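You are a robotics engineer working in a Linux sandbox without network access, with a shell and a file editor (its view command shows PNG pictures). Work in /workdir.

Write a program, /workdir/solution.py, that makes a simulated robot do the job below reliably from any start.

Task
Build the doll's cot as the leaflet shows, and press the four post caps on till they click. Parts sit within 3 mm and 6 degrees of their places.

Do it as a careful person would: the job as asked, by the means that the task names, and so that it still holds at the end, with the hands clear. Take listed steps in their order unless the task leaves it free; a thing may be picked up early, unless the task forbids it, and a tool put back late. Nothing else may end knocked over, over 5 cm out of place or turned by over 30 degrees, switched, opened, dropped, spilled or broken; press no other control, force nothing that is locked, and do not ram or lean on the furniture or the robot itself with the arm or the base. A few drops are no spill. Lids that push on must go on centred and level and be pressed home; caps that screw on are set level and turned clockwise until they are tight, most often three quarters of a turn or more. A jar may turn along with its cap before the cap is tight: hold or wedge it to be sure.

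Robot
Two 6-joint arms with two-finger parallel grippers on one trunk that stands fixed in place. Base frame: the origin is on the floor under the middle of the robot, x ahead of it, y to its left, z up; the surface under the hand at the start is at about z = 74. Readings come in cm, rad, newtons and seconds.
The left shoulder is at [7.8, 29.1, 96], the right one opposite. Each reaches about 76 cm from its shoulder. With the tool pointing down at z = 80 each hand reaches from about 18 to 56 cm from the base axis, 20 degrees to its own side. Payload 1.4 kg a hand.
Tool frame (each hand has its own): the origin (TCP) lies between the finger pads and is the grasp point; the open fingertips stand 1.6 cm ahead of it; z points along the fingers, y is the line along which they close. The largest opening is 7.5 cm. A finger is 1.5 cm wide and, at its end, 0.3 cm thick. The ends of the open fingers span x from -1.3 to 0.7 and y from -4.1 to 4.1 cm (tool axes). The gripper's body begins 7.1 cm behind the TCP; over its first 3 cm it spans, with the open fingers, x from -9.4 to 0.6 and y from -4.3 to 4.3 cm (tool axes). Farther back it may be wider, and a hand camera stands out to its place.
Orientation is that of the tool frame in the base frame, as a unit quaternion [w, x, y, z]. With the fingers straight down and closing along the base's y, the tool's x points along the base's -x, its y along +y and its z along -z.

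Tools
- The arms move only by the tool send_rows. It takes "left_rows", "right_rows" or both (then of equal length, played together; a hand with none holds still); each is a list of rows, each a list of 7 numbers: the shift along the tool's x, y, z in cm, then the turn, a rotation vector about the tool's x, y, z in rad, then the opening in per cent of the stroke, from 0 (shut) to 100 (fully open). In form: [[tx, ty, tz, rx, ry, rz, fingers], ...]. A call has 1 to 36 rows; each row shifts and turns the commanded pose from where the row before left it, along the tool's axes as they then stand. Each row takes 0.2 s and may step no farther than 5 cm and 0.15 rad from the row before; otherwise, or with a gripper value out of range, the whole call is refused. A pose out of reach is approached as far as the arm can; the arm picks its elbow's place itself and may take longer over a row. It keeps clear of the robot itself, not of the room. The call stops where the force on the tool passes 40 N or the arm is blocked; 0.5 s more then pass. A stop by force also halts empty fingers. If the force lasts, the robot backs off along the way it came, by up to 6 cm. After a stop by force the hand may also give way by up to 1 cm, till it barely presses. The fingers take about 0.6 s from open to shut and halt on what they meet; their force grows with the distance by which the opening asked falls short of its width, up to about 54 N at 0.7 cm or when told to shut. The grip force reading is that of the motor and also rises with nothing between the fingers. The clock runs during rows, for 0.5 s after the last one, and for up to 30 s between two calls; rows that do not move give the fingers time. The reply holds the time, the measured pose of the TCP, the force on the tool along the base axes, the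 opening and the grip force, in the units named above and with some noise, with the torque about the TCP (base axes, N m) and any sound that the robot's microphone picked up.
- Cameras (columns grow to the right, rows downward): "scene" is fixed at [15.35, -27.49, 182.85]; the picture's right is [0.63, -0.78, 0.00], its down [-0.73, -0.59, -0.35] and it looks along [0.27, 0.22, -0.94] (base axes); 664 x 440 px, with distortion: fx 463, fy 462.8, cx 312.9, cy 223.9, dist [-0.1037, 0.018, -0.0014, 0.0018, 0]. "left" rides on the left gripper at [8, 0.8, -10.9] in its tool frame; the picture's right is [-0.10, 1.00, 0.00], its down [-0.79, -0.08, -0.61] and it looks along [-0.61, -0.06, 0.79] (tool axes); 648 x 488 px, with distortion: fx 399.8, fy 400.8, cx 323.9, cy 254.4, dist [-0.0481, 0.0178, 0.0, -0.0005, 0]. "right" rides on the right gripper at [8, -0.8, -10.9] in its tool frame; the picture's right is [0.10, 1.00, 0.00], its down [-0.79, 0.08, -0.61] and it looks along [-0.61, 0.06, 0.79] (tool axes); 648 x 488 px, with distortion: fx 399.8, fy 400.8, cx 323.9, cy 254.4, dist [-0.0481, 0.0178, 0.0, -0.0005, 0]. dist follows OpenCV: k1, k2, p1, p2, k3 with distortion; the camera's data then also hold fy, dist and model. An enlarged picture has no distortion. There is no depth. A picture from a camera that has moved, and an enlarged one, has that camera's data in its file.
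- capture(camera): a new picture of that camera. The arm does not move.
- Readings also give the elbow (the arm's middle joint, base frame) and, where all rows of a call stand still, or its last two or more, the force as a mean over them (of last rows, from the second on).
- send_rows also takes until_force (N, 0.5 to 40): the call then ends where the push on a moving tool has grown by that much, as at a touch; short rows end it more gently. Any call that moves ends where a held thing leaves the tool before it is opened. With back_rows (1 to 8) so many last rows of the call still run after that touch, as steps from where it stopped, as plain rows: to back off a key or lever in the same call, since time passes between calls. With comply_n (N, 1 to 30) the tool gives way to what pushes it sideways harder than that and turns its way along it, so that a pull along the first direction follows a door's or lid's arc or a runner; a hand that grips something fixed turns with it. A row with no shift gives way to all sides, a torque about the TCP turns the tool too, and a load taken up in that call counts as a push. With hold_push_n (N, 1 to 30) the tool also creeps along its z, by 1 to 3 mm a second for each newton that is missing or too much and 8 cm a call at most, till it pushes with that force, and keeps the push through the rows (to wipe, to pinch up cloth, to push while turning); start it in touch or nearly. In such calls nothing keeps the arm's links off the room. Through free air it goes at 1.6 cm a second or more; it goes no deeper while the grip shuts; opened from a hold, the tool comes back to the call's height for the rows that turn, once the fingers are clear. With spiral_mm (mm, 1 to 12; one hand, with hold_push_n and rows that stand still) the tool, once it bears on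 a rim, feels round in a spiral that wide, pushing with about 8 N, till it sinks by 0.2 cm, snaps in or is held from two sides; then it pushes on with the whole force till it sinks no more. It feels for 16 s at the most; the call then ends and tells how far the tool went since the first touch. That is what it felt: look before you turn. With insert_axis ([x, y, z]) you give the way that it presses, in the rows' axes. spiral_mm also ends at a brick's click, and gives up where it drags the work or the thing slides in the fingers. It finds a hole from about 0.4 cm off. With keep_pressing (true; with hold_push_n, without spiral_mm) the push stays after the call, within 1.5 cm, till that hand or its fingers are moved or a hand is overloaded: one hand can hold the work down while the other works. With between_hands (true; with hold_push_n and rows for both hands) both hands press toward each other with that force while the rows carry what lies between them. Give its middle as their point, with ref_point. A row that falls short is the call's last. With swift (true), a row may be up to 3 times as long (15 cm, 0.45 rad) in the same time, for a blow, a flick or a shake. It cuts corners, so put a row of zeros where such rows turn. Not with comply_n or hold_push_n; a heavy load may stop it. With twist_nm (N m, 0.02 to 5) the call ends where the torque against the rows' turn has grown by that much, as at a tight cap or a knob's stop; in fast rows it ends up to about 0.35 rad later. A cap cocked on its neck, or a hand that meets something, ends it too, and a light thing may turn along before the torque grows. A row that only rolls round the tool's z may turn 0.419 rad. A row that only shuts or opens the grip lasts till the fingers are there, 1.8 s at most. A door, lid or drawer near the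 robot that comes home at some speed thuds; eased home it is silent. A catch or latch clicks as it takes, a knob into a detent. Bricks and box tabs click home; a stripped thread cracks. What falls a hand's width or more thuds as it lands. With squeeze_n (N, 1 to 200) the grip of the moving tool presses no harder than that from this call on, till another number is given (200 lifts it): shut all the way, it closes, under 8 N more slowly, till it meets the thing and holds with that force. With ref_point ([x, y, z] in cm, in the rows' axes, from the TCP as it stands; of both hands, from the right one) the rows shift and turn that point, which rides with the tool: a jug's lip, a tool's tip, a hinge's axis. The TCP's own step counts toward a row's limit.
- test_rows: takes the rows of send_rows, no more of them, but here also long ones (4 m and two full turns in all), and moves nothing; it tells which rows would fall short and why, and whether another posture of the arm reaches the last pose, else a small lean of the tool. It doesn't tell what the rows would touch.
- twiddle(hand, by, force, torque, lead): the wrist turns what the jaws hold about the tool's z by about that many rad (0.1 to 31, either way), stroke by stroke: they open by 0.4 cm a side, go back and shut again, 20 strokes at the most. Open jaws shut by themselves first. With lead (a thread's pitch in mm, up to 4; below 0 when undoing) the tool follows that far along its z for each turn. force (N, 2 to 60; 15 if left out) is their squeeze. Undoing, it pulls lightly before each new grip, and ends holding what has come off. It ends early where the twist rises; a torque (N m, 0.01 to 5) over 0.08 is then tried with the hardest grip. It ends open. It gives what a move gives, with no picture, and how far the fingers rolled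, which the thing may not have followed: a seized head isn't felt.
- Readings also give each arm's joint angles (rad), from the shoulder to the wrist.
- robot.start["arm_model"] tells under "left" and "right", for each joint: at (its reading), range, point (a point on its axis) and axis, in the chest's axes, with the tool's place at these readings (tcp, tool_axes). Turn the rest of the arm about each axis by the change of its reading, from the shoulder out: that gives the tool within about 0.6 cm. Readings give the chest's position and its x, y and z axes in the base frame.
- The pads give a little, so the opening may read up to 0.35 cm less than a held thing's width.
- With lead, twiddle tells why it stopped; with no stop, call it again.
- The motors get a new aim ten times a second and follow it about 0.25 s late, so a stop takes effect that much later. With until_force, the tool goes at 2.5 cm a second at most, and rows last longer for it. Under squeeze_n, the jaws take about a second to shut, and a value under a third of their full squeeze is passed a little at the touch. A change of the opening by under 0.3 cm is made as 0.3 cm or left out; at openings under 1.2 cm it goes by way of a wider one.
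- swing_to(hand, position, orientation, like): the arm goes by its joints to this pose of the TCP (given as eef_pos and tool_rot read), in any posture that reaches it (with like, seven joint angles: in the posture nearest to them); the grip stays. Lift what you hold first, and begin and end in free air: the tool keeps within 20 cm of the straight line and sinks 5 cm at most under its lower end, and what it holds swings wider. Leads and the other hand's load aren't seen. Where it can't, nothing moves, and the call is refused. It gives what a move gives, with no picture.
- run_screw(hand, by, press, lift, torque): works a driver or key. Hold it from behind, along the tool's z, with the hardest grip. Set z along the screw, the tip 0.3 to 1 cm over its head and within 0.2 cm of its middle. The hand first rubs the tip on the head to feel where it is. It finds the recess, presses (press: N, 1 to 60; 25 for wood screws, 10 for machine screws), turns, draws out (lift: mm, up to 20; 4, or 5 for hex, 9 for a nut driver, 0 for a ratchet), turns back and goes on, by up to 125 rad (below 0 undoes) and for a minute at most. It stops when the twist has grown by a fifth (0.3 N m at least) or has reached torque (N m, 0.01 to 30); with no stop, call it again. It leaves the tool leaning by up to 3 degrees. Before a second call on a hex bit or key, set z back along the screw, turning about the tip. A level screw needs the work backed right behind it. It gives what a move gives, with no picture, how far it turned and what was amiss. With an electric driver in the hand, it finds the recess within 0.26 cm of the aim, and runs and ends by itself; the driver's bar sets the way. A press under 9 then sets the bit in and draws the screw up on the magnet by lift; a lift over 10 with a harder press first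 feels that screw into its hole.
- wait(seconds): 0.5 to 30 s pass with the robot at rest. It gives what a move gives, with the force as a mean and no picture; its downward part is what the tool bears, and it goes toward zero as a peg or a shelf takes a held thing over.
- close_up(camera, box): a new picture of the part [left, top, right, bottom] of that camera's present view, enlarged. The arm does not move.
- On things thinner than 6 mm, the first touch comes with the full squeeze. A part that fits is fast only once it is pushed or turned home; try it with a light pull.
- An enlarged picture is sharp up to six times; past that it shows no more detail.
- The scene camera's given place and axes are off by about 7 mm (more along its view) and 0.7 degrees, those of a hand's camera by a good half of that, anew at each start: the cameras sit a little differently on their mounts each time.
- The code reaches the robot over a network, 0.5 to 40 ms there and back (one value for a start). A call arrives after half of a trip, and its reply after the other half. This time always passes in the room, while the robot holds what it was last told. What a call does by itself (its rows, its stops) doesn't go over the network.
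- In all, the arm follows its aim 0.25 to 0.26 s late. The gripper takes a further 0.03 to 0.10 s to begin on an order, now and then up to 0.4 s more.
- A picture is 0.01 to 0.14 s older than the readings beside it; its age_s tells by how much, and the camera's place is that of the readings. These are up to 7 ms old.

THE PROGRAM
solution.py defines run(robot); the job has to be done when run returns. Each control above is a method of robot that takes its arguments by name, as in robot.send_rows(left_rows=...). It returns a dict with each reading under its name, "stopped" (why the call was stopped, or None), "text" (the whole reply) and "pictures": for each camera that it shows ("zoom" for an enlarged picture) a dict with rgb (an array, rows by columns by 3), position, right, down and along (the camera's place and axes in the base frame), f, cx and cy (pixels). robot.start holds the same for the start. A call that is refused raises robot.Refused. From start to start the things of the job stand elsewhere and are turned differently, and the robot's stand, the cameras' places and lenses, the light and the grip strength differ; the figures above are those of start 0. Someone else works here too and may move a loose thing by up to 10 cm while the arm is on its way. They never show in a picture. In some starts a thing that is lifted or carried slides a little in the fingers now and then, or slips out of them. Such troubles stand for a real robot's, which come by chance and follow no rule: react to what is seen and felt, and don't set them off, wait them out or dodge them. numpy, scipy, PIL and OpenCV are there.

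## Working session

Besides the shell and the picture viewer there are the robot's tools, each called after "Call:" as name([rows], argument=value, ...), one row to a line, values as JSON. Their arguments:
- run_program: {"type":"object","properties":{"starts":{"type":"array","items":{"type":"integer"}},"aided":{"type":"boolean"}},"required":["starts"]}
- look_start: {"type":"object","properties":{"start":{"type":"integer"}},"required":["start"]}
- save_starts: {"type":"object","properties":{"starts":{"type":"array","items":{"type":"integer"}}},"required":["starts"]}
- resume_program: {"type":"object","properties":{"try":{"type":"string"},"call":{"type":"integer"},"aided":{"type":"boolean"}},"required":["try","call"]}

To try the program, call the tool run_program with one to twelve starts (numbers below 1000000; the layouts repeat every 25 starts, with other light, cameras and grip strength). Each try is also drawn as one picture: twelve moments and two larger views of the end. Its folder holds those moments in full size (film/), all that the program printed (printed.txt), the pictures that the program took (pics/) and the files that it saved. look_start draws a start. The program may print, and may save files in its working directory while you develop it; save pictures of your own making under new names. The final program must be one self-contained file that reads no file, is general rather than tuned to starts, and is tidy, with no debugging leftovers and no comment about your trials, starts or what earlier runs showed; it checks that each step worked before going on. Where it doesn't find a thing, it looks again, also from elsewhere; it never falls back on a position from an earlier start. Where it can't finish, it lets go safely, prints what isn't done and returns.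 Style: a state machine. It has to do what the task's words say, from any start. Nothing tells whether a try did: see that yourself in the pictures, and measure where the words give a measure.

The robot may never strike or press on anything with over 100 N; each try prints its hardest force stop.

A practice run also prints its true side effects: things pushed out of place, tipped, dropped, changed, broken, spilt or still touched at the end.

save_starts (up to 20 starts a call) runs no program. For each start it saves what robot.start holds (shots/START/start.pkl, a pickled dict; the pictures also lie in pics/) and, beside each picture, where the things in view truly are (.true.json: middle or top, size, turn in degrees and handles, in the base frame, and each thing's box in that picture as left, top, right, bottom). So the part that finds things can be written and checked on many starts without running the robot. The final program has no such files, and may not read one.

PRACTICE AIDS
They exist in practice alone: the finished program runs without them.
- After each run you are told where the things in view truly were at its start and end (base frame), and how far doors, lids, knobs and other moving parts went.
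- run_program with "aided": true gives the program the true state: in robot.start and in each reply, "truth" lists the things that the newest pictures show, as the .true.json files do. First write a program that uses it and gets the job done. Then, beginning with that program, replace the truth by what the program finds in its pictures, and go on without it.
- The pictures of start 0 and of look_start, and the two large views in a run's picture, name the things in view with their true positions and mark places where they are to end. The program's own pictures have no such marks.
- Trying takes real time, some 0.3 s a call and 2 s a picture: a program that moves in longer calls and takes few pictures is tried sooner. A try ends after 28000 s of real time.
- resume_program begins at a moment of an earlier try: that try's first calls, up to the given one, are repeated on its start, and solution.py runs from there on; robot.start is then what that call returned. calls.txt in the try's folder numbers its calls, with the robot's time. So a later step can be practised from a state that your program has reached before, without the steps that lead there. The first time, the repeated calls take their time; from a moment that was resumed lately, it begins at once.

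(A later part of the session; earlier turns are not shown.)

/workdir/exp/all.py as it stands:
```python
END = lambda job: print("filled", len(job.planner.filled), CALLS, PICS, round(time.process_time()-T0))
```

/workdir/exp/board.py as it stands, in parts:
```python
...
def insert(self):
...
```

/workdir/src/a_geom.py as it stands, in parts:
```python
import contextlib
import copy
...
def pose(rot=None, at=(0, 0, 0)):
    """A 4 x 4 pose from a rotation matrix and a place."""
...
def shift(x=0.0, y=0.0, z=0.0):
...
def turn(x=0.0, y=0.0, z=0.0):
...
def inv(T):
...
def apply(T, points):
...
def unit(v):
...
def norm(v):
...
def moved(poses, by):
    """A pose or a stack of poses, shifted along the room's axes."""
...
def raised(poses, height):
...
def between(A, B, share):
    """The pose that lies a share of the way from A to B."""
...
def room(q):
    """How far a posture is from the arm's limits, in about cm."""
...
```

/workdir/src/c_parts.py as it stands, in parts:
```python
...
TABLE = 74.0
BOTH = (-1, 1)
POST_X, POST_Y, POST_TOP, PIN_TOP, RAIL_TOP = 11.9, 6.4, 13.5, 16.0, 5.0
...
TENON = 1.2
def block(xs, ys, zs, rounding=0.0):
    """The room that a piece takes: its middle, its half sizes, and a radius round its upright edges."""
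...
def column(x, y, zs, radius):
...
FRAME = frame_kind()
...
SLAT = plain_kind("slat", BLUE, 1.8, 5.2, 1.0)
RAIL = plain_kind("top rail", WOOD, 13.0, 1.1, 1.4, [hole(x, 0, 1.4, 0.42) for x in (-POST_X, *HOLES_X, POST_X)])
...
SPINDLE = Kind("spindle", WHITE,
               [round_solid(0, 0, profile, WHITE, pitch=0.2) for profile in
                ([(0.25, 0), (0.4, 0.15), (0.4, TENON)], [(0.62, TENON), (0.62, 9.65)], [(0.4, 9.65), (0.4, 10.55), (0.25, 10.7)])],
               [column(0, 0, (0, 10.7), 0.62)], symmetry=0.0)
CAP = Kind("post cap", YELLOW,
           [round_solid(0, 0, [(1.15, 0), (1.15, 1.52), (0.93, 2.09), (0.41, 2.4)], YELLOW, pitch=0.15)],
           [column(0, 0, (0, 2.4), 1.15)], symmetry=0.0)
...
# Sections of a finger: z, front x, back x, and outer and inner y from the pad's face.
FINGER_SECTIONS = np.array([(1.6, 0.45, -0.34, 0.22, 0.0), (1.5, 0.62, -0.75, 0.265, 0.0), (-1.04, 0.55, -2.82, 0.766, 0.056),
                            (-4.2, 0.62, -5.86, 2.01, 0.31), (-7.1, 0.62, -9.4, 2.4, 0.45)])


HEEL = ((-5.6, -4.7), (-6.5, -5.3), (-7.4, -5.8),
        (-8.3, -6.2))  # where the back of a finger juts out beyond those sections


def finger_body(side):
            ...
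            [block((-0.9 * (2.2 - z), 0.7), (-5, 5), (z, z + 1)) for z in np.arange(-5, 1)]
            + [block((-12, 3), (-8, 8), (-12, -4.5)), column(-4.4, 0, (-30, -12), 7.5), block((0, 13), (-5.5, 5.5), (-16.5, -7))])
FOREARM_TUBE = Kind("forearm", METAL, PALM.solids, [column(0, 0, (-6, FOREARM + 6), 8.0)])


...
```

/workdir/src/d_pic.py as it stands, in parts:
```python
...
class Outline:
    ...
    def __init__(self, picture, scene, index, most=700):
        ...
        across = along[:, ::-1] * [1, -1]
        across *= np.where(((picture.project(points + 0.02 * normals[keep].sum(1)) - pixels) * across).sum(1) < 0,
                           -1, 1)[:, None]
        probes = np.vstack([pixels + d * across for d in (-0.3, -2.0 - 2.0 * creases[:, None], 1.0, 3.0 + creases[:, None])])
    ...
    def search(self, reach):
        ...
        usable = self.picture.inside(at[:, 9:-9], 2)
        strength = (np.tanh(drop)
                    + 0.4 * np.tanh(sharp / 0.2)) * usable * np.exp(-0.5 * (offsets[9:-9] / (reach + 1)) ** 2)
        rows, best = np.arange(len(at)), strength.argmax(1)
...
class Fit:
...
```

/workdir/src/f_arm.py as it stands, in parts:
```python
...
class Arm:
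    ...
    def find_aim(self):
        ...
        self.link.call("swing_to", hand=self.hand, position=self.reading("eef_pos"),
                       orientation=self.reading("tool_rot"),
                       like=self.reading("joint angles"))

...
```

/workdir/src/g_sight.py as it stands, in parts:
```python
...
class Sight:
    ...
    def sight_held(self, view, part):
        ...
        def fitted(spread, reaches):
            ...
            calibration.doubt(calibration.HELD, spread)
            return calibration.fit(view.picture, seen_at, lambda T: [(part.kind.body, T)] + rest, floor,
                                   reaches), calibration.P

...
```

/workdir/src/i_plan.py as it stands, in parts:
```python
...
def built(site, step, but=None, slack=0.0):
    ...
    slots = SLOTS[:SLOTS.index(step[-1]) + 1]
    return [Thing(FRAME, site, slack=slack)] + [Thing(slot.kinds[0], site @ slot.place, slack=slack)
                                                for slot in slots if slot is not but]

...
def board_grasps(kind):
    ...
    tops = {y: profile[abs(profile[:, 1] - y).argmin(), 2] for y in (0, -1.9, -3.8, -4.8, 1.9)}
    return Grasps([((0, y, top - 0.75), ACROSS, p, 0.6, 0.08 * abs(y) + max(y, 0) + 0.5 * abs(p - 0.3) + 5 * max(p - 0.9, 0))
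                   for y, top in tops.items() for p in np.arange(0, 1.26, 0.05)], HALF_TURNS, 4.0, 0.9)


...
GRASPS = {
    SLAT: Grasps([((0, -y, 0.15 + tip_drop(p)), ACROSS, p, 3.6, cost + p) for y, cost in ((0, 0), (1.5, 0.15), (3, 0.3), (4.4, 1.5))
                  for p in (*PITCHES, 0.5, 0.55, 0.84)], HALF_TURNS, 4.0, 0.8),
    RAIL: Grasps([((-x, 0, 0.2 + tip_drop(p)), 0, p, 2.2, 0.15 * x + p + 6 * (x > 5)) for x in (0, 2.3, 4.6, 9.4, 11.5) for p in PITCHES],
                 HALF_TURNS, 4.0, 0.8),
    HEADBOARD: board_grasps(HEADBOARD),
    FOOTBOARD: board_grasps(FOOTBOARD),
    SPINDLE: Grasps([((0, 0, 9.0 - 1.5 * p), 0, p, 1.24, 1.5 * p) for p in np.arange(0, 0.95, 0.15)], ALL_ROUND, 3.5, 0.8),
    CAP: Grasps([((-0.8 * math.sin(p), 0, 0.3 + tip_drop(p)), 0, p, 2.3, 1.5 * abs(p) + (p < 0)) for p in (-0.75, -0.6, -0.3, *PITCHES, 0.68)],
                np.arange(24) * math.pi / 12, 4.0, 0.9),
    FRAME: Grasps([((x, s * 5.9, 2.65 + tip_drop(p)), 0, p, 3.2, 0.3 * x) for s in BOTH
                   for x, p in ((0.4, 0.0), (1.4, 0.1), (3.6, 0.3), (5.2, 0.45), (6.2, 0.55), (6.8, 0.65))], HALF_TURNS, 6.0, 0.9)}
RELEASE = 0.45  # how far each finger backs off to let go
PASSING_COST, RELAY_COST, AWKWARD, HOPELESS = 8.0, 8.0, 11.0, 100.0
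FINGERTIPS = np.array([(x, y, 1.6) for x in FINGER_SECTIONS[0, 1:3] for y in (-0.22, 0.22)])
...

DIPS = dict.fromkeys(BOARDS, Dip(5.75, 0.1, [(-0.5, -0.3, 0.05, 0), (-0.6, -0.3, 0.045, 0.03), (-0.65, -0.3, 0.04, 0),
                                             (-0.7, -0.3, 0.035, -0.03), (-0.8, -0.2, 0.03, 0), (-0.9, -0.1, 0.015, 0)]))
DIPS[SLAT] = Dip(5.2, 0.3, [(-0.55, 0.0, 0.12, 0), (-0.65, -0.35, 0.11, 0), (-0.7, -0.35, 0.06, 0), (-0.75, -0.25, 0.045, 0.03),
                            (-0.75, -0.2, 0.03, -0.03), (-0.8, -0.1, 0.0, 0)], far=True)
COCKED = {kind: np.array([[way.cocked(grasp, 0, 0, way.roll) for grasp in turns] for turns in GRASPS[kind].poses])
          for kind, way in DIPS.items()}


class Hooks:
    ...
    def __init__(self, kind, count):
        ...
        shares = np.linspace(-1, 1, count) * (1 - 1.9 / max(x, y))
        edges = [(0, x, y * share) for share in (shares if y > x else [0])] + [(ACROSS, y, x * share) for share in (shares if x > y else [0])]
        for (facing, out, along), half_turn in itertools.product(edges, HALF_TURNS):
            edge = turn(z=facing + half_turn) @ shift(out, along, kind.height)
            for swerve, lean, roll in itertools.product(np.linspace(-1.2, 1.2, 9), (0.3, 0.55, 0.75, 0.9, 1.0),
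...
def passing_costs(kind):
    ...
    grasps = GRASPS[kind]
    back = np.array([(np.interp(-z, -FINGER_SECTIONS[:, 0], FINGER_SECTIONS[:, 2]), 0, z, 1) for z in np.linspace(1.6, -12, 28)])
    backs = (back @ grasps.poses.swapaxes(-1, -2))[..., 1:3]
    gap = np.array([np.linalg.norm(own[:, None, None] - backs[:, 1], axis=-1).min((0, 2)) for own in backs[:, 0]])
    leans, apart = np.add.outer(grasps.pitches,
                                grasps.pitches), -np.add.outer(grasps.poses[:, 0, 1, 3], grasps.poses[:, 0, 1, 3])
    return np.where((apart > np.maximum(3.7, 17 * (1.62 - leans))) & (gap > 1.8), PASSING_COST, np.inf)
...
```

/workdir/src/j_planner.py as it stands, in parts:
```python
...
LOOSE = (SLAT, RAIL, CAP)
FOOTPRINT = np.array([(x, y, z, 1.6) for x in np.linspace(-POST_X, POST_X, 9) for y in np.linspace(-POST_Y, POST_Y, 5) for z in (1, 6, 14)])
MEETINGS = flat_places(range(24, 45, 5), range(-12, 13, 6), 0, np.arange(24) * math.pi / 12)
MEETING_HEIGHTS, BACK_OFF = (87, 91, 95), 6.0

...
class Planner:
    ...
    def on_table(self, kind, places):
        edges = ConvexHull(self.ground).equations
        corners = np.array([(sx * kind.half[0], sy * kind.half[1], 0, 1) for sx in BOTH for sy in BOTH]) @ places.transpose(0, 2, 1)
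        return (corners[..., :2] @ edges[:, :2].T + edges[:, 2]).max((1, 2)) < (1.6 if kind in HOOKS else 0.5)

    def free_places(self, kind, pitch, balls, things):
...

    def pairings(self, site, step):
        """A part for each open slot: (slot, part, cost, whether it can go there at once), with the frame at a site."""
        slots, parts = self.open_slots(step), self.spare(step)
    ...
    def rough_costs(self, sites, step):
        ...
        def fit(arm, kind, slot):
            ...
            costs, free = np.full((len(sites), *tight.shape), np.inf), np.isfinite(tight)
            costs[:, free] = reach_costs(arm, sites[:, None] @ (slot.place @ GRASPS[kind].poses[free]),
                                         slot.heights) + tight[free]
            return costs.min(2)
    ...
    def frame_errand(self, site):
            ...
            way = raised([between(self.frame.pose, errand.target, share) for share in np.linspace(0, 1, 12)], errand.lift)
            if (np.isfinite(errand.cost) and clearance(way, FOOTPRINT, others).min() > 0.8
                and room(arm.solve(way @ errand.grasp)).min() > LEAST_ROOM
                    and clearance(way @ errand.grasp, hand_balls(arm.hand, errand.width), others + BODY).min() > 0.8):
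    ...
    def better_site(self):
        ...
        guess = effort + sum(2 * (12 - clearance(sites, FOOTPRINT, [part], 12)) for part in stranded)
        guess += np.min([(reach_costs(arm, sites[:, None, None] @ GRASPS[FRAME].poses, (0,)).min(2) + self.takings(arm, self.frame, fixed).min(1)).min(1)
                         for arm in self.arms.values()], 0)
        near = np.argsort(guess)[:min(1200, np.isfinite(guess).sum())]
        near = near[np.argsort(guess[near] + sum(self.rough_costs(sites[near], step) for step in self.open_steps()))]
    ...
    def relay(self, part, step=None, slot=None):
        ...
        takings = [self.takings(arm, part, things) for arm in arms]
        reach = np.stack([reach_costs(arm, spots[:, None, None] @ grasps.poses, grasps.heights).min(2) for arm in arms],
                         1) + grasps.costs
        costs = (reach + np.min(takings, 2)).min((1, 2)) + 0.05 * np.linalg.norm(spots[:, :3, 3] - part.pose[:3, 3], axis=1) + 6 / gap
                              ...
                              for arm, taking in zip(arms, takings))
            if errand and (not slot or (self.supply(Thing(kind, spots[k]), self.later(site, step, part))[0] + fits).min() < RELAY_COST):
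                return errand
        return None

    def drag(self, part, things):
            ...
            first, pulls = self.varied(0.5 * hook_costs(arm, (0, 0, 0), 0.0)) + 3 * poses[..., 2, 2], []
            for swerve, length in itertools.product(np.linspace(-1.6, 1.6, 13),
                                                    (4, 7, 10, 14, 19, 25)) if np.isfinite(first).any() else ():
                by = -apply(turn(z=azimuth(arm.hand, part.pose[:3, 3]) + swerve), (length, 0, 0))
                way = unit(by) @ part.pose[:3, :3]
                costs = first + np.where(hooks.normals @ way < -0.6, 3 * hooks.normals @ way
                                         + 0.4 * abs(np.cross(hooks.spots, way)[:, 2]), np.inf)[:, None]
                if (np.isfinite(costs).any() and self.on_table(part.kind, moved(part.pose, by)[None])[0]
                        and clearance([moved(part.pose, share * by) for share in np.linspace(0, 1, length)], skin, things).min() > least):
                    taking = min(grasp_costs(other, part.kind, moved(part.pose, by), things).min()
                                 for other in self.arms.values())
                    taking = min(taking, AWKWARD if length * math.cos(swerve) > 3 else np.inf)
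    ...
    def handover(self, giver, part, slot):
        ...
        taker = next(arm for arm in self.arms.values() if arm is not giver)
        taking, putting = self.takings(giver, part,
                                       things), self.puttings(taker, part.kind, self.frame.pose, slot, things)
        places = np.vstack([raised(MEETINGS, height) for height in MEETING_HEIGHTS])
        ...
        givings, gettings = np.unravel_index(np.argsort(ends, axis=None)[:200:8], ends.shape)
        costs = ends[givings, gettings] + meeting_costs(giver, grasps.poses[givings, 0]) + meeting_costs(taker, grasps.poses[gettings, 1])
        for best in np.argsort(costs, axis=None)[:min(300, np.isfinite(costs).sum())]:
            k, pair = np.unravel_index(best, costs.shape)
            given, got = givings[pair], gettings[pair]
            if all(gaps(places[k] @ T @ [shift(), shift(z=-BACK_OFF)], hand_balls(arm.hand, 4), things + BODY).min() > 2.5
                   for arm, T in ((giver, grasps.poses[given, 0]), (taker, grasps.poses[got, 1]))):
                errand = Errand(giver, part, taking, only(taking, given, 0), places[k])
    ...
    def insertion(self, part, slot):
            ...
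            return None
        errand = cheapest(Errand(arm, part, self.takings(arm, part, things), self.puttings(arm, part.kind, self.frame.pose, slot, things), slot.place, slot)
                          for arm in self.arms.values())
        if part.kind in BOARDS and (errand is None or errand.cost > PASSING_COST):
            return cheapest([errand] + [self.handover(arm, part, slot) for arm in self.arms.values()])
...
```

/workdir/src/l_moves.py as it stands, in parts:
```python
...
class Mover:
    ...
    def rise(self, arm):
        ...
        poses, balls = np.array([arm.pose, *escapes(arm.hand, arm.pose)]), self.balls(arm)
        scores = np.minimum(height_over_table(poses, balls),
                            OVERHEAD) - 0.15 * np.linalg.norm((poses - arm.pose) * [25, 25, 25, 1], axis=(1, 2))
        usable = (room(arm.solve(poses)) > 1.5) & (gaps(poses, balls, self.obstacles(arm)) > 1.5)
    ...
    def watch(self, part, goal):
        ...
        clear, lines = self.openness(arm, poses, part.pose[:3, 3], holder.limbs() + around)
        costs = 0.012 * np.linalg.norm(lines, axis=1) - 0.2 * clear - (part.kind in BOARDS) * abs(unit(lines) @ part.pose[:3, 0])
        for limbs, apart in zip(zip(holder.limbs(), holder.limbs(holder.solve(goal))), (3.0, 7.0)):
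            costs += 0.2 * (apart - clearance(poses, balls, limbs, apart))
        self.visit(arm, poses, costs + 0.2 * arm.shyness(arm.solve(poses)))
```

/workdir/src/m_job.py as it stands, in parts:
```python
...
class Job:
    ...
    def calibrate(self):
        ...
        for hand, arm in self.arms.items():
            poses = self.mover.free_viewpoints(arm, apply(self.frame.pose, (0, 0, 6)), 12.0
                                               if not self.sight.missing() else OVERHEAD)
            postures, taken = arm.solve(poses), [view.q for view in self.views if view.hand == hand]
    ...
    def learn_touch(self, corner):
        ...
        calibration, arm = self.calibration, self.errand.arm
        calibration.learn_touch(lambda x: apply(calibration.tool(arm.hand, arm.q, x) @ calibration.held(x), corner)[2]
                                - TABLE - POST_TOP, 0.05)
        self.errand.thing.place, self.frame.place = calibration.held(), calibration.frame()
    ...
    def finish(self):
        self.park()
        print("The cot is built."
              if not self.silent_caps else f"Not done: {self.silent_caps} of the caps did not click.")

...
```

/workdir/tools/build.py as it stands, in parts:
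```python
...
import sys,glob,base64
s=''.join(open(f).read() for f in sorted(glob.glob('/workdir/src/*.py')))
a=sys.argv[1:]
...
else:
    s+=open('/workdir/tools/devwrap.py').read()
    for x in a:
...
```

```bash
cd /workdir && cat > /tmp/fix.py <<'EOF'
import glob
F={f.split('/')[-1][0]:f for f in glob.glob('/workdir/src/*.py')}
L={k:open(f).read().split('\n') for k,f in F.items()}
def r(k,n,text,count=1):
    L[k][n-1]=text.strip('\n')
    for i in range(1,count): L[k][n-1+i]=None
r('c',73,'''
                ([(0.25, 0), (0.4, 0.15), (0.4, TENON)], [(0.62, TENON), (0.62, 9.65)],
                 [(0.4, 9.65), (0.4, 10.55), (0.25, 10.7)])],''')
r('c',92,'''
FINGER_SECTIONS = np.array([(1.6, 0.45, -0.34, 0.22, 0.0), (1.5, 0.62, -0.75, 0.265, 0.0),
                            (-1.04, 0.55, -2.82, 0.766, 0.056),''')
r('c',164,'''
            + [block((-12, 3), (-8, 8), (-12, -4.5)), column(-4.4, 0, (-30, -12), 7.5),
               block((0, 13), (-5.5, 5.5), (-16.5, -7))])''')
r('c',169,'''    """Something of a kind, placed in the room or on a parent (a thing or a hand). It may be `slack` off its place."""''')
r('c',188,'''    """For each of some poses, the least gap between the balls that ride with it and the things, up to `enough`."""''')
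r('d',90,'''
            like = self.likeness(material, small).astype(np.float32)
            self.masks[material, shrink] = cv2.GaussianBlur(like, (0, 0), 0.8)''')
r('d',126,'''
        offsets = -0.3, -2.0 - 2.0 * creases[:, None], 1.0, 3.0 + creases[:, None]
        probes = np.vstack([pixels + d * across for d in offsets])''')
r('d',169,'''        """How far the found edges lie from the outline at this pose; one is what blur and rounded edges explain."""''')
r('d',194,'''
            changes = [self.misses(scene_of(self.x + 1e-4 * e)) - miss for e in np.diag(sigma)]
            slope = np.array(changes).T / (1e-4 * sigma)''')
r('g',174,'''
        pitch = min(1.7 / kind.half.max(), 0.3)
        yaws = np.linspace(-0.3, 0.3, 9) if kind is LEAFLET else np.arange(0, period + 0.01, pitch)''')
r('g',186,'''
            closer = [slid(T @ turn(z=d), 2.0) for d in (-0.08, -0.04, 0, 0.04, 0.08)]
            found.append(max(closer, key=lambda guess: guess[0]))''')
r('g',222,'''
                if (fit.good(30, 0.35 if root.kind is LEAFLET else 0.6) and not self.overlaps(root)
                        and self.agreement(views, root) > 0.45):''')
r('g',281,'''        """Finds how a part lies between the fingers, also after it has slid. Returns the fit, or None."""''')
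r('g',287,'''
            camera = calibration.camera(view.hand, view.q, x)
            return inv(camera) @ calibration.tool(arm.hand, arm.q, x) @ calibration.held(x)''')
r('g',301,'''
        # In the hand's shadow a spindle does not look white.
        shaded = part.kind is SPINDLE and fit.count >= 25 and fit.share > 0.75''')
r('h',55,'''    """Postures up to a goal between which moves by the joints keep the balls clear of the things; or None."""''')
r('h',61,'''
    marks = np.array([(0, 0, 0, 1), (-9, 0, -9, 1), (9, 0, -11, 1), (0, 12, 0, 1)])
    marks = (marks @ poses.transpose(0, 2, 1))[..., :3]''')
r('i',55,'''
    return Grasps([((0, y, top - 0.75), ACROSS, p, 0.6,
                    0.08 * abs(y) + max(y, 0) + 0.5 * abs(p - 0.3) + 5 * max(p - 0.9, 0))''')
r('i',60,'''    """Poses straight above; but a tool that leans backwards, as under the robot's edge, withdraws along its fingers."""''')
r('i',61,'''
    along = poses[..., :3, 2] / np.minimum(poses[..., 2, 2:3], -0.5)
    return moved(poses, height * np.where(poses[..., 2, :1] > 0.25, along, (0, 0, 1)))''')
r('i',66,'''
    SLAT: Grasps([((0, -y, 0.15 + tip_drop(p)), ACROSS, p, 3.6, cost + p)
                  for y, cost in ((0, 0), (1.5, 0.15), (3, 0.3), (4.4, 1.5))''')
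r('i',68,'''
    RAIL: Grasps([((-x, 0, 0.2 + tip_drop(p)), 0, p, 2.2, 0.15 * x + p + 6 * (x > 5))
                  for x in (0, 2.3, 4.6, 9.4, 11.5) for p in PITCHES], HALF_TURNS, 4.0, 0.8),''',2)
r('i',72,'''
    SPINDLE: Grasps([((0, 0, 9.0 - 1.5 * p), 0, p, 1.24, 1.5 * p) for p in np.arange(0, 0.95, 0.15)],
                    ALL_ROUND, 3.5, 0.8),''')
r('i',73,'''
    CAP: Grasps([((-0.8 * math.sin(p), 0, 0.3 + tip_drop(p)), 0, p, 2.3, 1.5 * abs(p) + (p < 0))
                 for p in (-0.75, -0.6, -0.3, *PITCHES, 0.68)], np.arange(24) * math.pi / 12, 4.0, 0.9),''',2)
r('i',76,'''
                   for x, p in ((0.4, 0.0), (1.4, 0.1), (3.6, 0.3), (5.2, 0.45), (6.2, 0.55), (6.8, 0.65))],
                  HALF_TURNS, 6.0, 0.9)}''')
r('i',83,'''
    """How a part goes in between two guides: cocked, with one corner first, set `inset` clear of its guide's end.

    Then that corner is drawn home and the other one swayed down: `sway` has the first corner's depth and shift,
    and the part's roll and yaw about it. The corner nearer to the arm leads, or for a grasp in the middle the
    `far` one.''',4)
r('i',95,'''
        side = 1 if (grasp[1, 0] < 0) != (self.far and abs(grasp[1, 3]) < 0.8) else -1
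        return np.array([(0, s * self.half, 0) for s in BOTH]) * side''')
r('i',103,'''
DIPS = dict.fromkeys(BOARDS, Dip(5.75, 0.1, [
    (-0.5, -0.3, 0.05, 0), (-0.6, -0.3, 0.045, 0.03), (-0.65, -0.3, 0.04, 0),
    (-0.7, -0.3, 0.035, -0.03), (-0.8, -0.2, 0.03, 0), (-0.9, -0.1, 0.015, 0)]))
DIPS[SLAT] = Dip(5.2, 0.3, [
    (-0.55, 0.0, 0.12, 0), (-0.65, -0.35, 0.11, 0), (-0.7, -0.35, 0.06, 0),
    (-0.75, -0.25, 0.045, 0.03), (-0.75, -0.2, 0.03, -0.03), (-0.8, -0.1, 0.0, 0)], far=True)''',4)
r('i',112,'''    """Poses of the shut hand with its fingertips just behind an edge of a flat part, with `spots` and `normals`."""''')
r('i',117,'''
        edges = [(0, x, y * share) for share in (shares if y > x else [0])]
        edges += [(ACROSS, y, x * share) for share in (shares if x > y else [0])]''')
r('i',162,'''
    poses = raised(place, max(TABLE - place[..., 2, 3].min(), 0)) @ grasps.poses
    heights = grasps.heights if heights is None else heights''')
r('i',177,'''    """The cost of passing a board from each shape of grasp to each other one: the hands have to lean apart."""''')
r('i',179,'''
    back = np.array([(np.interp(-z, -FINGER_SECTIONS[:, 0], FINGER_SECTIONS[:, 2]), 0, z, 1)
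                     for z in np.linspace(1.6, -12, 28)])''')
r('j',6,'''
FOOTPRINT = np.array([(x, y, z, 1.6) for x in np.linspace(-POST_X, POST_X, 9) for y in np.linspace(-POST_Y, POST_Y, 5)
                      for z in (1, 6, 14)])''')
r('j',57,'''
        corners = np.array([(sx * kind.half[0], sy * kind.half[1], 0, 1) for sx in BOTH for sy in BOTH])
        corners = corners @ places.transpose(0, 2, 1)''')
r('j',83,'''
            cocked, heights = site @ slot.place @ COCKED[kind], (slot.entries[1] - 0.6, slot.heights[-1])
            costs = np.maximum(costs, grasp_costs(arm, kind, cocked, things, heights))''')
r('j',110,'''
        fits = [{kind: self.fits(kind, site, step, slot) for kind in slot.kinds} for slot in slots]
        costs = self.totals(parts, supplies, fits).reshape(len(slots), -1, 2)''',3)
r('j',129,'''        costs = self.totals(parts, supplies, fits)''')
r('j',146,'''
            way = [between(self.frame.pose, errand.target, share) for share in np.linspace(0, 1, 12)]
            way = raised(way, errand.lift)''')
r('j',178,'''
        guess += np.min([(reach_costs(arm, sites[:, None, None] @ GRASPS[FRAME].poses, (0,)).min(2)
                          + self.takings(arm, self.frame, fixed).min(1)).min(1) for arm in self.arms.values()], 0)''',2)
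r('j',202,'''
        distances = np.linalg.norm(spots[:, :3, 3] - part.pose[:3, 3], axis=1)
        costs = (reach + np.min(takings, 2)).min((1, 2)) + 0.05 * distances + 6 / gap''')
r('j',204,'''            fits = self.fits(kind, site, step, slot, but=part)''')
r('j',209,'''
            if errand and (not slot or (self.supply(Thing(kind, spots[k]), self.later(site, step, part))[0]
                                        + fits).min() < RELAY_COST):''')
r('j',234,'''
                        and clearance([moved(part.pose, share * by) for share in np.linspace(0, 1, length)],
                                      skin, things).min() > least):''')
r('j',258,'''
        costs = ends[givings, gettings] + meeting_costs(giver, grasps.poses[givings, 0])
        costs += meeting_costs(taker, grasps.poses[gettings, 1])''')
r('j',262,'''
            if all(gaps(places[k] @ T @ [shift(), shift(z=-BACK_OFF)], hand_balls(arm.hand, 4), things + BODY).min() > 2.5''')
r('j',276,'''
        errand = cheapest(Errand(arm, part, self.takings(arm, part, things),
                                 self.puttings(arm, part.kind, self.frame.pose, slot, things), slot.place, slot)''')
r('l',68,'''        """Poses from which a hand can look at a point; if it can, with its lowest part so high over the table."""''')
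r('l',88,'''
        shares = np.linspace(0.1, 0.95, 14) ** 1.3
        along = np.array([shift(*target + share * line) for line in lines for share in shares])''')
r('l',103,'''        """Takes the free hand to where it sees a held part, a board from its face, clear of the holder's way."""''')
r('l',109,'''
        costs = 0.012 * np.linalg.norm(lines, axis=1) - 0.2 * clear
        costs -= (part.kind in BOARDS) * abs(unit(lines) @ part.pose[:3, 0])''')
r('m',19,'''
        self.mover, self.planner = Mover(self.arms, self.sight), Planner(self.arms, self.sight)
        self.frame = self.sight.frame''')
r('m',129,'''
            views = self.mover.lookouts(arm, apply(was, (0, 0, min(thing.kind.height / 2, 6))), near, others)
            if not any(self.sighted(view, thing) for view in views):''')
r('m',149,'''
            if (not self.sighted(self.sight.look(arm), thing, wide=False)
                    and in_view(arm.hand, arm.pose, apply(thing.pose, (0, 0, thing.kind.height / 2)))):''')
r('m',300,'''        """Looks at the frame and the held part; with the other hand too for a board, which its own sees edgewise."""''')
r('m',456,'''        """Looks whether the part sits in its place. If the views show it askew or absent, the slot is open again."""''')
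r('m',464,'''
                proud = (other.good(25, 0.6, 0.0) and other.hits > 1.25 * fit.hits
                         and (other.pose - part.pose)[2, 3] > 0.2)''')
r('m',526,'''
        if self.loose_caps or self.silent_caps:
            left.append(f"the click of {len(self.loose_caps) + self.silent_caps} post cap")''')
for k,f in F.items(): open(f,'w').write('\n'.join(l for l in L[k] if l is not None))
EOF
sed -n 100,106p src/i_plan.py; sed -n 108,113p src/j_planner.py; python3 /tmp/fix.py
cat > /tmp/fix2.py <<'EOF'
import sys; sys.path.insert(0,'/workdir/tools')
from sub import sub
sub('src/j_planner.py','''    def pairings(self, site, step):
        """A part for each open slot: (slot, part, cost, whether it can go there at once), with the frame at a site."""''','''    def fits(self, kind, site, step, slot, but=None):
        """The cost of setting a part in, for each hand and each shape of grasp."""
        things = self.left_over(step, but) + built(site, step, slot)
        return np.array([self.puttings(arm, kind, site, slot, things).min(1) for arm in self.arms.values()])

    @staticmethod
    def totals(parts, supplies, fits):
        """The least cost of each part at each slot."""
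        return np.array([[(supply + fit[part.kind]).min((1, 2)) for part, supply in zip(parts, supplies)]
                         for fit in fits])

    def pairings(self, site, step):
        """A part for each open slot: (slot, part, cost, whether it can go there at once), with the frame at a site."""''',
'''        taking, putting = self.takings(giver, part,
                                       things), self.puttings(taker, part.kind, self.frame.pose, slot, things)''','''        taking = self.takings(giver, part, things)
        putting = self.puttings(taker, part.kind, self.frame.pose, slot, things)''',
'''            if all(gaps(places[k] @ T @ [shift(), shift(z=-BACK_OFF)], hand_balls(arm.hand, 4), things + BODY).min() > 2.5''',
'''            if all(gaps(places[k] @ T @ stops, hand_balls(arm.hand, 4), things + BODY).min() > 2.5''',
'''        for best in np.argsort(costs, axis=None)[:min(300''','''        stops = [shift(), shift(z=-BACK_OFF)]
        for best in np.argsort(costs, axis=None)[:min(300''',
'''            if (np.isfinite(errand.cost) and clearance(way, FOOTPRINT, others).min() > 0.8
                and room(''','''            if (np.isfinite(errand.cost) and clearance(way, FOOTPRINT, others).min() > 0.8
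                    and room(''',
'''            costs[:, free] = reach_costs(arm, sites[:, None] @ (slot.place @ GRASPS[kind].poses[free]),
                                         slot.heights) + tight[free]''','''            poses = sites[:, None] @ (slot.place @ GRASPS[kind].poses[free])
            costs[:, free] = reach_costs(arm, poses, slot.heights) + tight[free]''',
'''        reach = np.stack([reach_costs(arm, spots[:, None, None] @ grasps.poses, grasps.heights).min(2) for arm in arms],
                         1) + grasps.costs''','''        poses = spots[:, None, None] @ grasps.poses
        reach = np.stack([reach_costs(arm, poses, grasps.heights).min(2) for arm in arms], 1) + grasps.costs''',
'''            for swerve, length in itertools.product(np.linspace(-1.6, 1.6, 13),
                                                    (4, 7, 10, 14, 19, 25)) if np.isfinite(first).any() else ():''',
'''            if not np.isfinite(first).any():
                continue
            for swerve, length in itertools.product(np.linspace(-1.6, 1.6, 13), (4, 7, 10, 14, 19, 25)):''',
'''                costs = first + np.where(hooks.normals @ way < -0.6, 3 * hooks.normals @ way
                                         + 0.4 * abs(np.cross(hooks.spots, way)[:, 2]), np.inf)[:, None]''',
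'''                facing, lever = hooks.normals @ way, abs(np.cross(hooks.spots, way)[:, 2])
                costs = first + np.where(facing < -0.6, 3 * facing + 0.4 * lever, np.inf)[:, None]''')
sub('src/c_parts.py','''

HEEL = ((-5.6, -4.7), (-6.5, -5.3), (-7.4, -5.8),
        (-8.3, -6.2))  # where the back of a finger juts out beyond those sections''','''# Where the back of a finger juts out beyond those sections.
HEEL = ((-5.6, -4.7), (-6.5, -5.3), (-7.4, -5.8), (-8.3, -6.2))''')
sub('src/d_pic.py','''        strength = (np.tanh(drop)
                    + 0.4 * np.tanh(sharp / 0.2)) * usable * np.exp(-0.5 * (offsets[9:-9] / (reach + 1)) ** 2)''',
'''        nearness = np.exp(-0.5 * (offsets[9:-9] / (reach + 1)) ** 2)
        strength = (np.tanh(drop) + 0.4 * np.tanh(sharp / 0.2)) * usable * nearness''',
'''        across *= np.where(((picture.project(points + 0.02 * normals[keep].sum(1)) - pixels) * across).sum(1) < 0,
                           -1, 1)[:, None]''','''        outward = picture.project(points + 0.02 * normals[keep].sum(1)) - pixels
        across *= np.where((outward * across).sum(1) < 0, -1, 1)[:, None]''')
sub('src/f_arm.py','''                       orientation=self.reading("tool_rot"),
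                       like=''','''                       orientation=self.reading("tool_rot"), like=''')
sub('src/g_sight.py','''            return calibration.fit(view.picture, seen_at, lambda T: [(part.kind.body, T)] + rest, floor,
                                   reaches), calibration.P''','''            found = calibration.fit(view.picture, seen_at, lambda T: [(part.kind.body, T)] + rest, floor, reaches)
            return found, calibration.P''')
sub('src/i_plan.py','''    leans, apart = np.add.outer(grasps.pitches,
                                grasps.pitches), -np.add.outer(grasps.poses[:, 0, 1, 3], grasps.poses[:, 0, 1, 3])''',
'''    leans = np.add.outer(grasps.pitches, grasps.pitches)
    apart = -np.add.outer(grasps.poses[:, 0, 1, 3], grasps.poses[:, 0, 1, 3])''',
'''    return [Thing(FRAME, site, slack=slack)] + [Thing(slot.kinds[0], site @ slot.place, slack=slack)
                                                for slot in slots if slot is not but]''','''    parts = [Thing(slot.kinds[0], site @ slot.place, slack=slack) for slot in slots if slot is not but]
    return [Thing(FRAME, site, slack=slack)] + parts''')
sub('src/l_moves.py','''        scores = np.minimum(height_over_table(poses, balls),
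                            OVERHEAD) - 0.15 * np.linalg.norm((poses - arm.pose) * [25, 25, 25, 1], axis=(1, 2))''',
'''        efforts = np.linalg.norm((poses - arm.pose) * [25, 25, 25, 1], axis=(1, 2))
        scores = np.minimum(height_over_table(poses, balls), OVERHEAD) - 0.15 * efforts''')
sub('src/m_job.py','''            poses = self.mover.free_viewpoints(arm, apply(self.frame.pose, (0, 0, 6)), 12.0
                                               if not self.sight.missing() else OVERHEAD)''','''            height = OVERHEAD if self.sight.missing() else 12.0
            poses = self.mover.free_viewpoints(arm, apply(self.frame.pose, (0, 0, 6)), height)''',
'''        calibration.learn_touch(lambda x: apply(calibration.tool(arm.hand, arm.q, x) @ calibration.held(x), corner)[2]
                                - TABLE - POST_TOP, 0.05)''','''
        def gap_at(x):
            return apply(calibration.tool(arm.hand, arm.q, x) @ calibration.held(x), corner)[2] - TABLE - POST_TOP

        calibration.learn_touch(gap_at, 0.05)''',
'''        print("The cot is built."
              if not self.silent_caps else f"Not done: {self.silent_caps} of the caps did not click.")''',
'''        print(f"Not done: {self.silent_caps} of the caps did not click." if self.silent_caps else "The cot is built.")''')
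sub('src/a_geom.py','''import contextlib''','''"""Builds the doll's cot in the leaflet's order: slats, boards, spindles, top rails, post caps.

The job is a state machine (`Job`, at the end of this file):

    survey -> calibrate -> choose -> approach -> grip -> [hand_over] -> carry -> dip or enter -> seat -> check -> choose

    choose -> search                 something is missing: look again from other places
    choose -> press_cap              a cap is on its pin but has not clicked
    approach -> drag                 a flat part lies too far off to be taken
    grip -> set_down                 a part, or the frame, has to stand elsewhere to be in reach
    any state -> recover -> choose   a step did not work
    choose -> finish or give_up

All things are found by laying their outlines on the edges in the hand cameras' pictures. The same fits tell how
the soft arms truly stand. Lengths are in cm, angles in rad and forces in N.
"""
import contextlib''')
EOF
python3 /tmp/fix2.py; awk 'length>120 && !/^ *dbg\(/ {print substr(FILENAME,5,1)":"FNR": "$0}' src/*.py; python3 tools/build.py final && python3 -c "import solution"; cat tools/pt.sh; sed -n '/^FINGER_SECTIONS/,/^def finger_body/p' src/c_parts.py
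```

```text
        return shift(*first + (x, inward * y, 0)) @ turn(x=inward * roll) @ turn(z=yaw) @ shift(*-first)


DIPS = dict.fromkeys(BOARDS, Dip(5.75, 0.1, [(-0.5, -0.3, 0.05, 0), (-0.6, -0.3, 0.045, 0.03), (-0.65, -0.3, 0.04, 0),
                                             (-0.7, -0.3, 0.035, -0.03), (-0.8, -0.2, 0.03, 0), (-0.9, -0.1, 0.015, 0)]))
DIPS[SLAT] = Dip(5.2, 0.3, [(-0.55, 0.0, 0.12, 0), (-0.65, -0.35, 0.11, 0), (-0.7, -0.35, 0.06, 0), (-0.75, -0.25, 0.045, 0.03),
                            (-0.75, -0.2, 0.03, -0.03), (-0.8, -0.1, 0.0, 0)], far=True)
        slots, parts = self.open_slots(step), self.spare(step)
        supplies = [self.supply(part, self.later(site, step, part)) for part in parts]
        fits = [{kind: np.array([self.puttings(arm, kind, site, slot, self.left_over(step) + built(site, step, slot)).min(1) for arm in self.arms.values()])
                 for kind in slot.kinds} for slot in slots]
        costs = np.array([[(supply + fit[part.kind]).min((1, 2)) for part, supply in zip(parts, supplies)] for fit in fits]).reshape(len(slots), -1, 2)
        return [(slots[i], parts[j], cost, costs[i, j, 0] <= cost) for i, j, cost in zip(*matched(costs[..., 1]))]
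cd /workdir
A=($@); [ $# = 0 ] && A=($(seq 0 23))
E=(); O=(); for i in ${!A[@]}; do [ $((i%2)) = 0 ] && E+=(${A[$i]}) || O+=(${A[$i]}); done
(OMP_NUM_THREADS=1 python3 tools/${T:-plantest}.py ${E[@]} > /tmp/pa.txt 2>&1 & OMP_NUM_THREADS=1 python3 tools/${T:-plantest}.py ${O[@]} > /tmp/pb.txt 2>&1; wait); cat /tmp/pa.txt /tmp/pb.txt | sort -s -n
FINGER_SECTIONS = np.array([(1.6, 0.45, -0.34, 0.22, 0.0), (1.5, 0.62, -0.75, 0.265, 0.0),
                            (-1.04, 0.55, -2.82, 0.766, 0.056),
                            (-4.2, 0.62, -5.86, 2.01, 0.31), (-7.1, 0.62, -9.4, 2.4, 0.45)])
# Where the back of a finger juts out beyond those sections.
HEEL = ((-5.6, -4.7), (-6.5, -5.3), (-7.4, -5.8), (-8.3, -6.2))


def finger_body(side):
```

```bash
cd /workdir && python3 - <<'EOF'
import ast,builtins,re,symtable
s=open('solution.py').read()
t=ast.parse(s)
import solution
def walk(tab):
    for sym in tab.get_symbols():
        if sym.is_global() and sym.is_referenced() and not hasattr(solution,sym.get_name()) and not hasattr(builtins,sym.get_name()): print('undefined',sym.get_name(),tab.get_name())
    for c in tab.get_children(): walk(c)
walk(symtable.symtable(s,'s','exec'))
from collections import Counter
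c=Counter(re.findall(r'[A-Za-z_]\w*',s))
defs=set()
for n in ast.walk(t):
    if isinstance(n,(ast.FunctionDef,ast.ClassDef)): defs.add(n.name)
    if isinstance(n,ast.Name) and isinstance(n.ctx,ast.Store): defs.add(n.id)
    if isinstance(n,ast.Attribute) and isinstance(n.ctx,ast.Store): defs.add(n.attr)
print([d for d in defs if c[d]==1])
# unused locals
for n in ast.walk(t):
    if isinstance(n,ast.FunctionDef):
        st={x.id for x in ast.walk(n) if isinstance(x,ast.Name) and isinstance(x.ctx,ast.Store)}|{a.arg for a in n.args.args}
        ld={x.id for x in ast.walk(n) if isinstance(x,ast.Name) and isinstance(x.ctx,ast.Load)}
        if st-ld-{'_','self'}: print(n.name,st-ld-{'_','self'})
EOF
python3 tools/build.py exp/all.py; T=dry timeout 550 bash tools/pt.sh 0 3 10 13 15 16 18 21 | cut -c1-250
```

```text
undefined x top
undefined profile top
undefined y top
undefined z top
undefined side top
undefined r top
undefined s top
undefined sx top
undefined sy top
undefined step top
undefined slot top
undefined cost top
undefined p top
undefined kind top
undefined turns top
undefined grasp top
[]
0: drag:slat set_: cap set_:rame t t t hand:oard d d e e e <held spindle enter 30> <placed spindle 15> e e e e e <frame carry 55> l l <frame carry 86> <frame enter 82> p p p p {The cot is built.} [4001, 576] 62s
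3: set_: cap set_:rame t t t d hand:oard d e e e e e e e e <frame carry 98> <frame carry 97> <frame enter 96> l l <frame carry 77> <frame enter 76> p p p p {The cot is built.} [3830, 593] 55s
10: drag:slat set_: cap set_:rame drag:slat set_:slat t t t <frame dip 99> d d e e e e e e e e <frame carry 62> <frame carry 99> <frame enter 97> l l p p p p {The cot is built.} [3894, 602] 54s
13: drag:slat set_:slat set_:rame t t t d d e e e e e e e e <frame carry 83> l l p p p p {The cot is built.} [3839, 561] 35s
15: set_: cap set_:rame t t t d d e e e e e e e e <frame carry 83> l l p <frame carry 77> <frame enter 76> p p p {The cot is built.} [3546, 549] 39s
16: set_: cap set_:rame t t t d d e e e e e <frame enter 79> e e e <frame carry 99> <frame enter 98> l l <frame carry 77> <frame enter 77> p p p p {The cot is built.} [3599, 555] 39s
18: drag:slat set_:slat set_:rail set_: cap set_:rame t t t d <gap seat 0.1> d e e e e e e e e <frame carry 60> <frame carry 98> <frame enter 96> l l <frame carry 77> <frame enter 75> p p p p {The cot is built.} [4294, 629] 63s
21: drag:rail set_:rame t t drag:rail t d d <frame carry 48> <placed spindle 0> e <frame enter 95> e e e <held spindle enter 27> <placed spindle 5> e e e e <frame carry 62> <frame carry 98> <frame enter 95> l l <frame carry 77> <frame enter 75> p <fr
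```

```bash
cd /workdir && rm -rf /tmp/src_031 && cp -r src /tmp/src_031 && cat exp/all.py && python3 tools/build.py exp/all.py
```

```text
END = lambda job: print("filled", len(job.planner.filled), CALLS, PICS, round(time.process_time()-T0))
```

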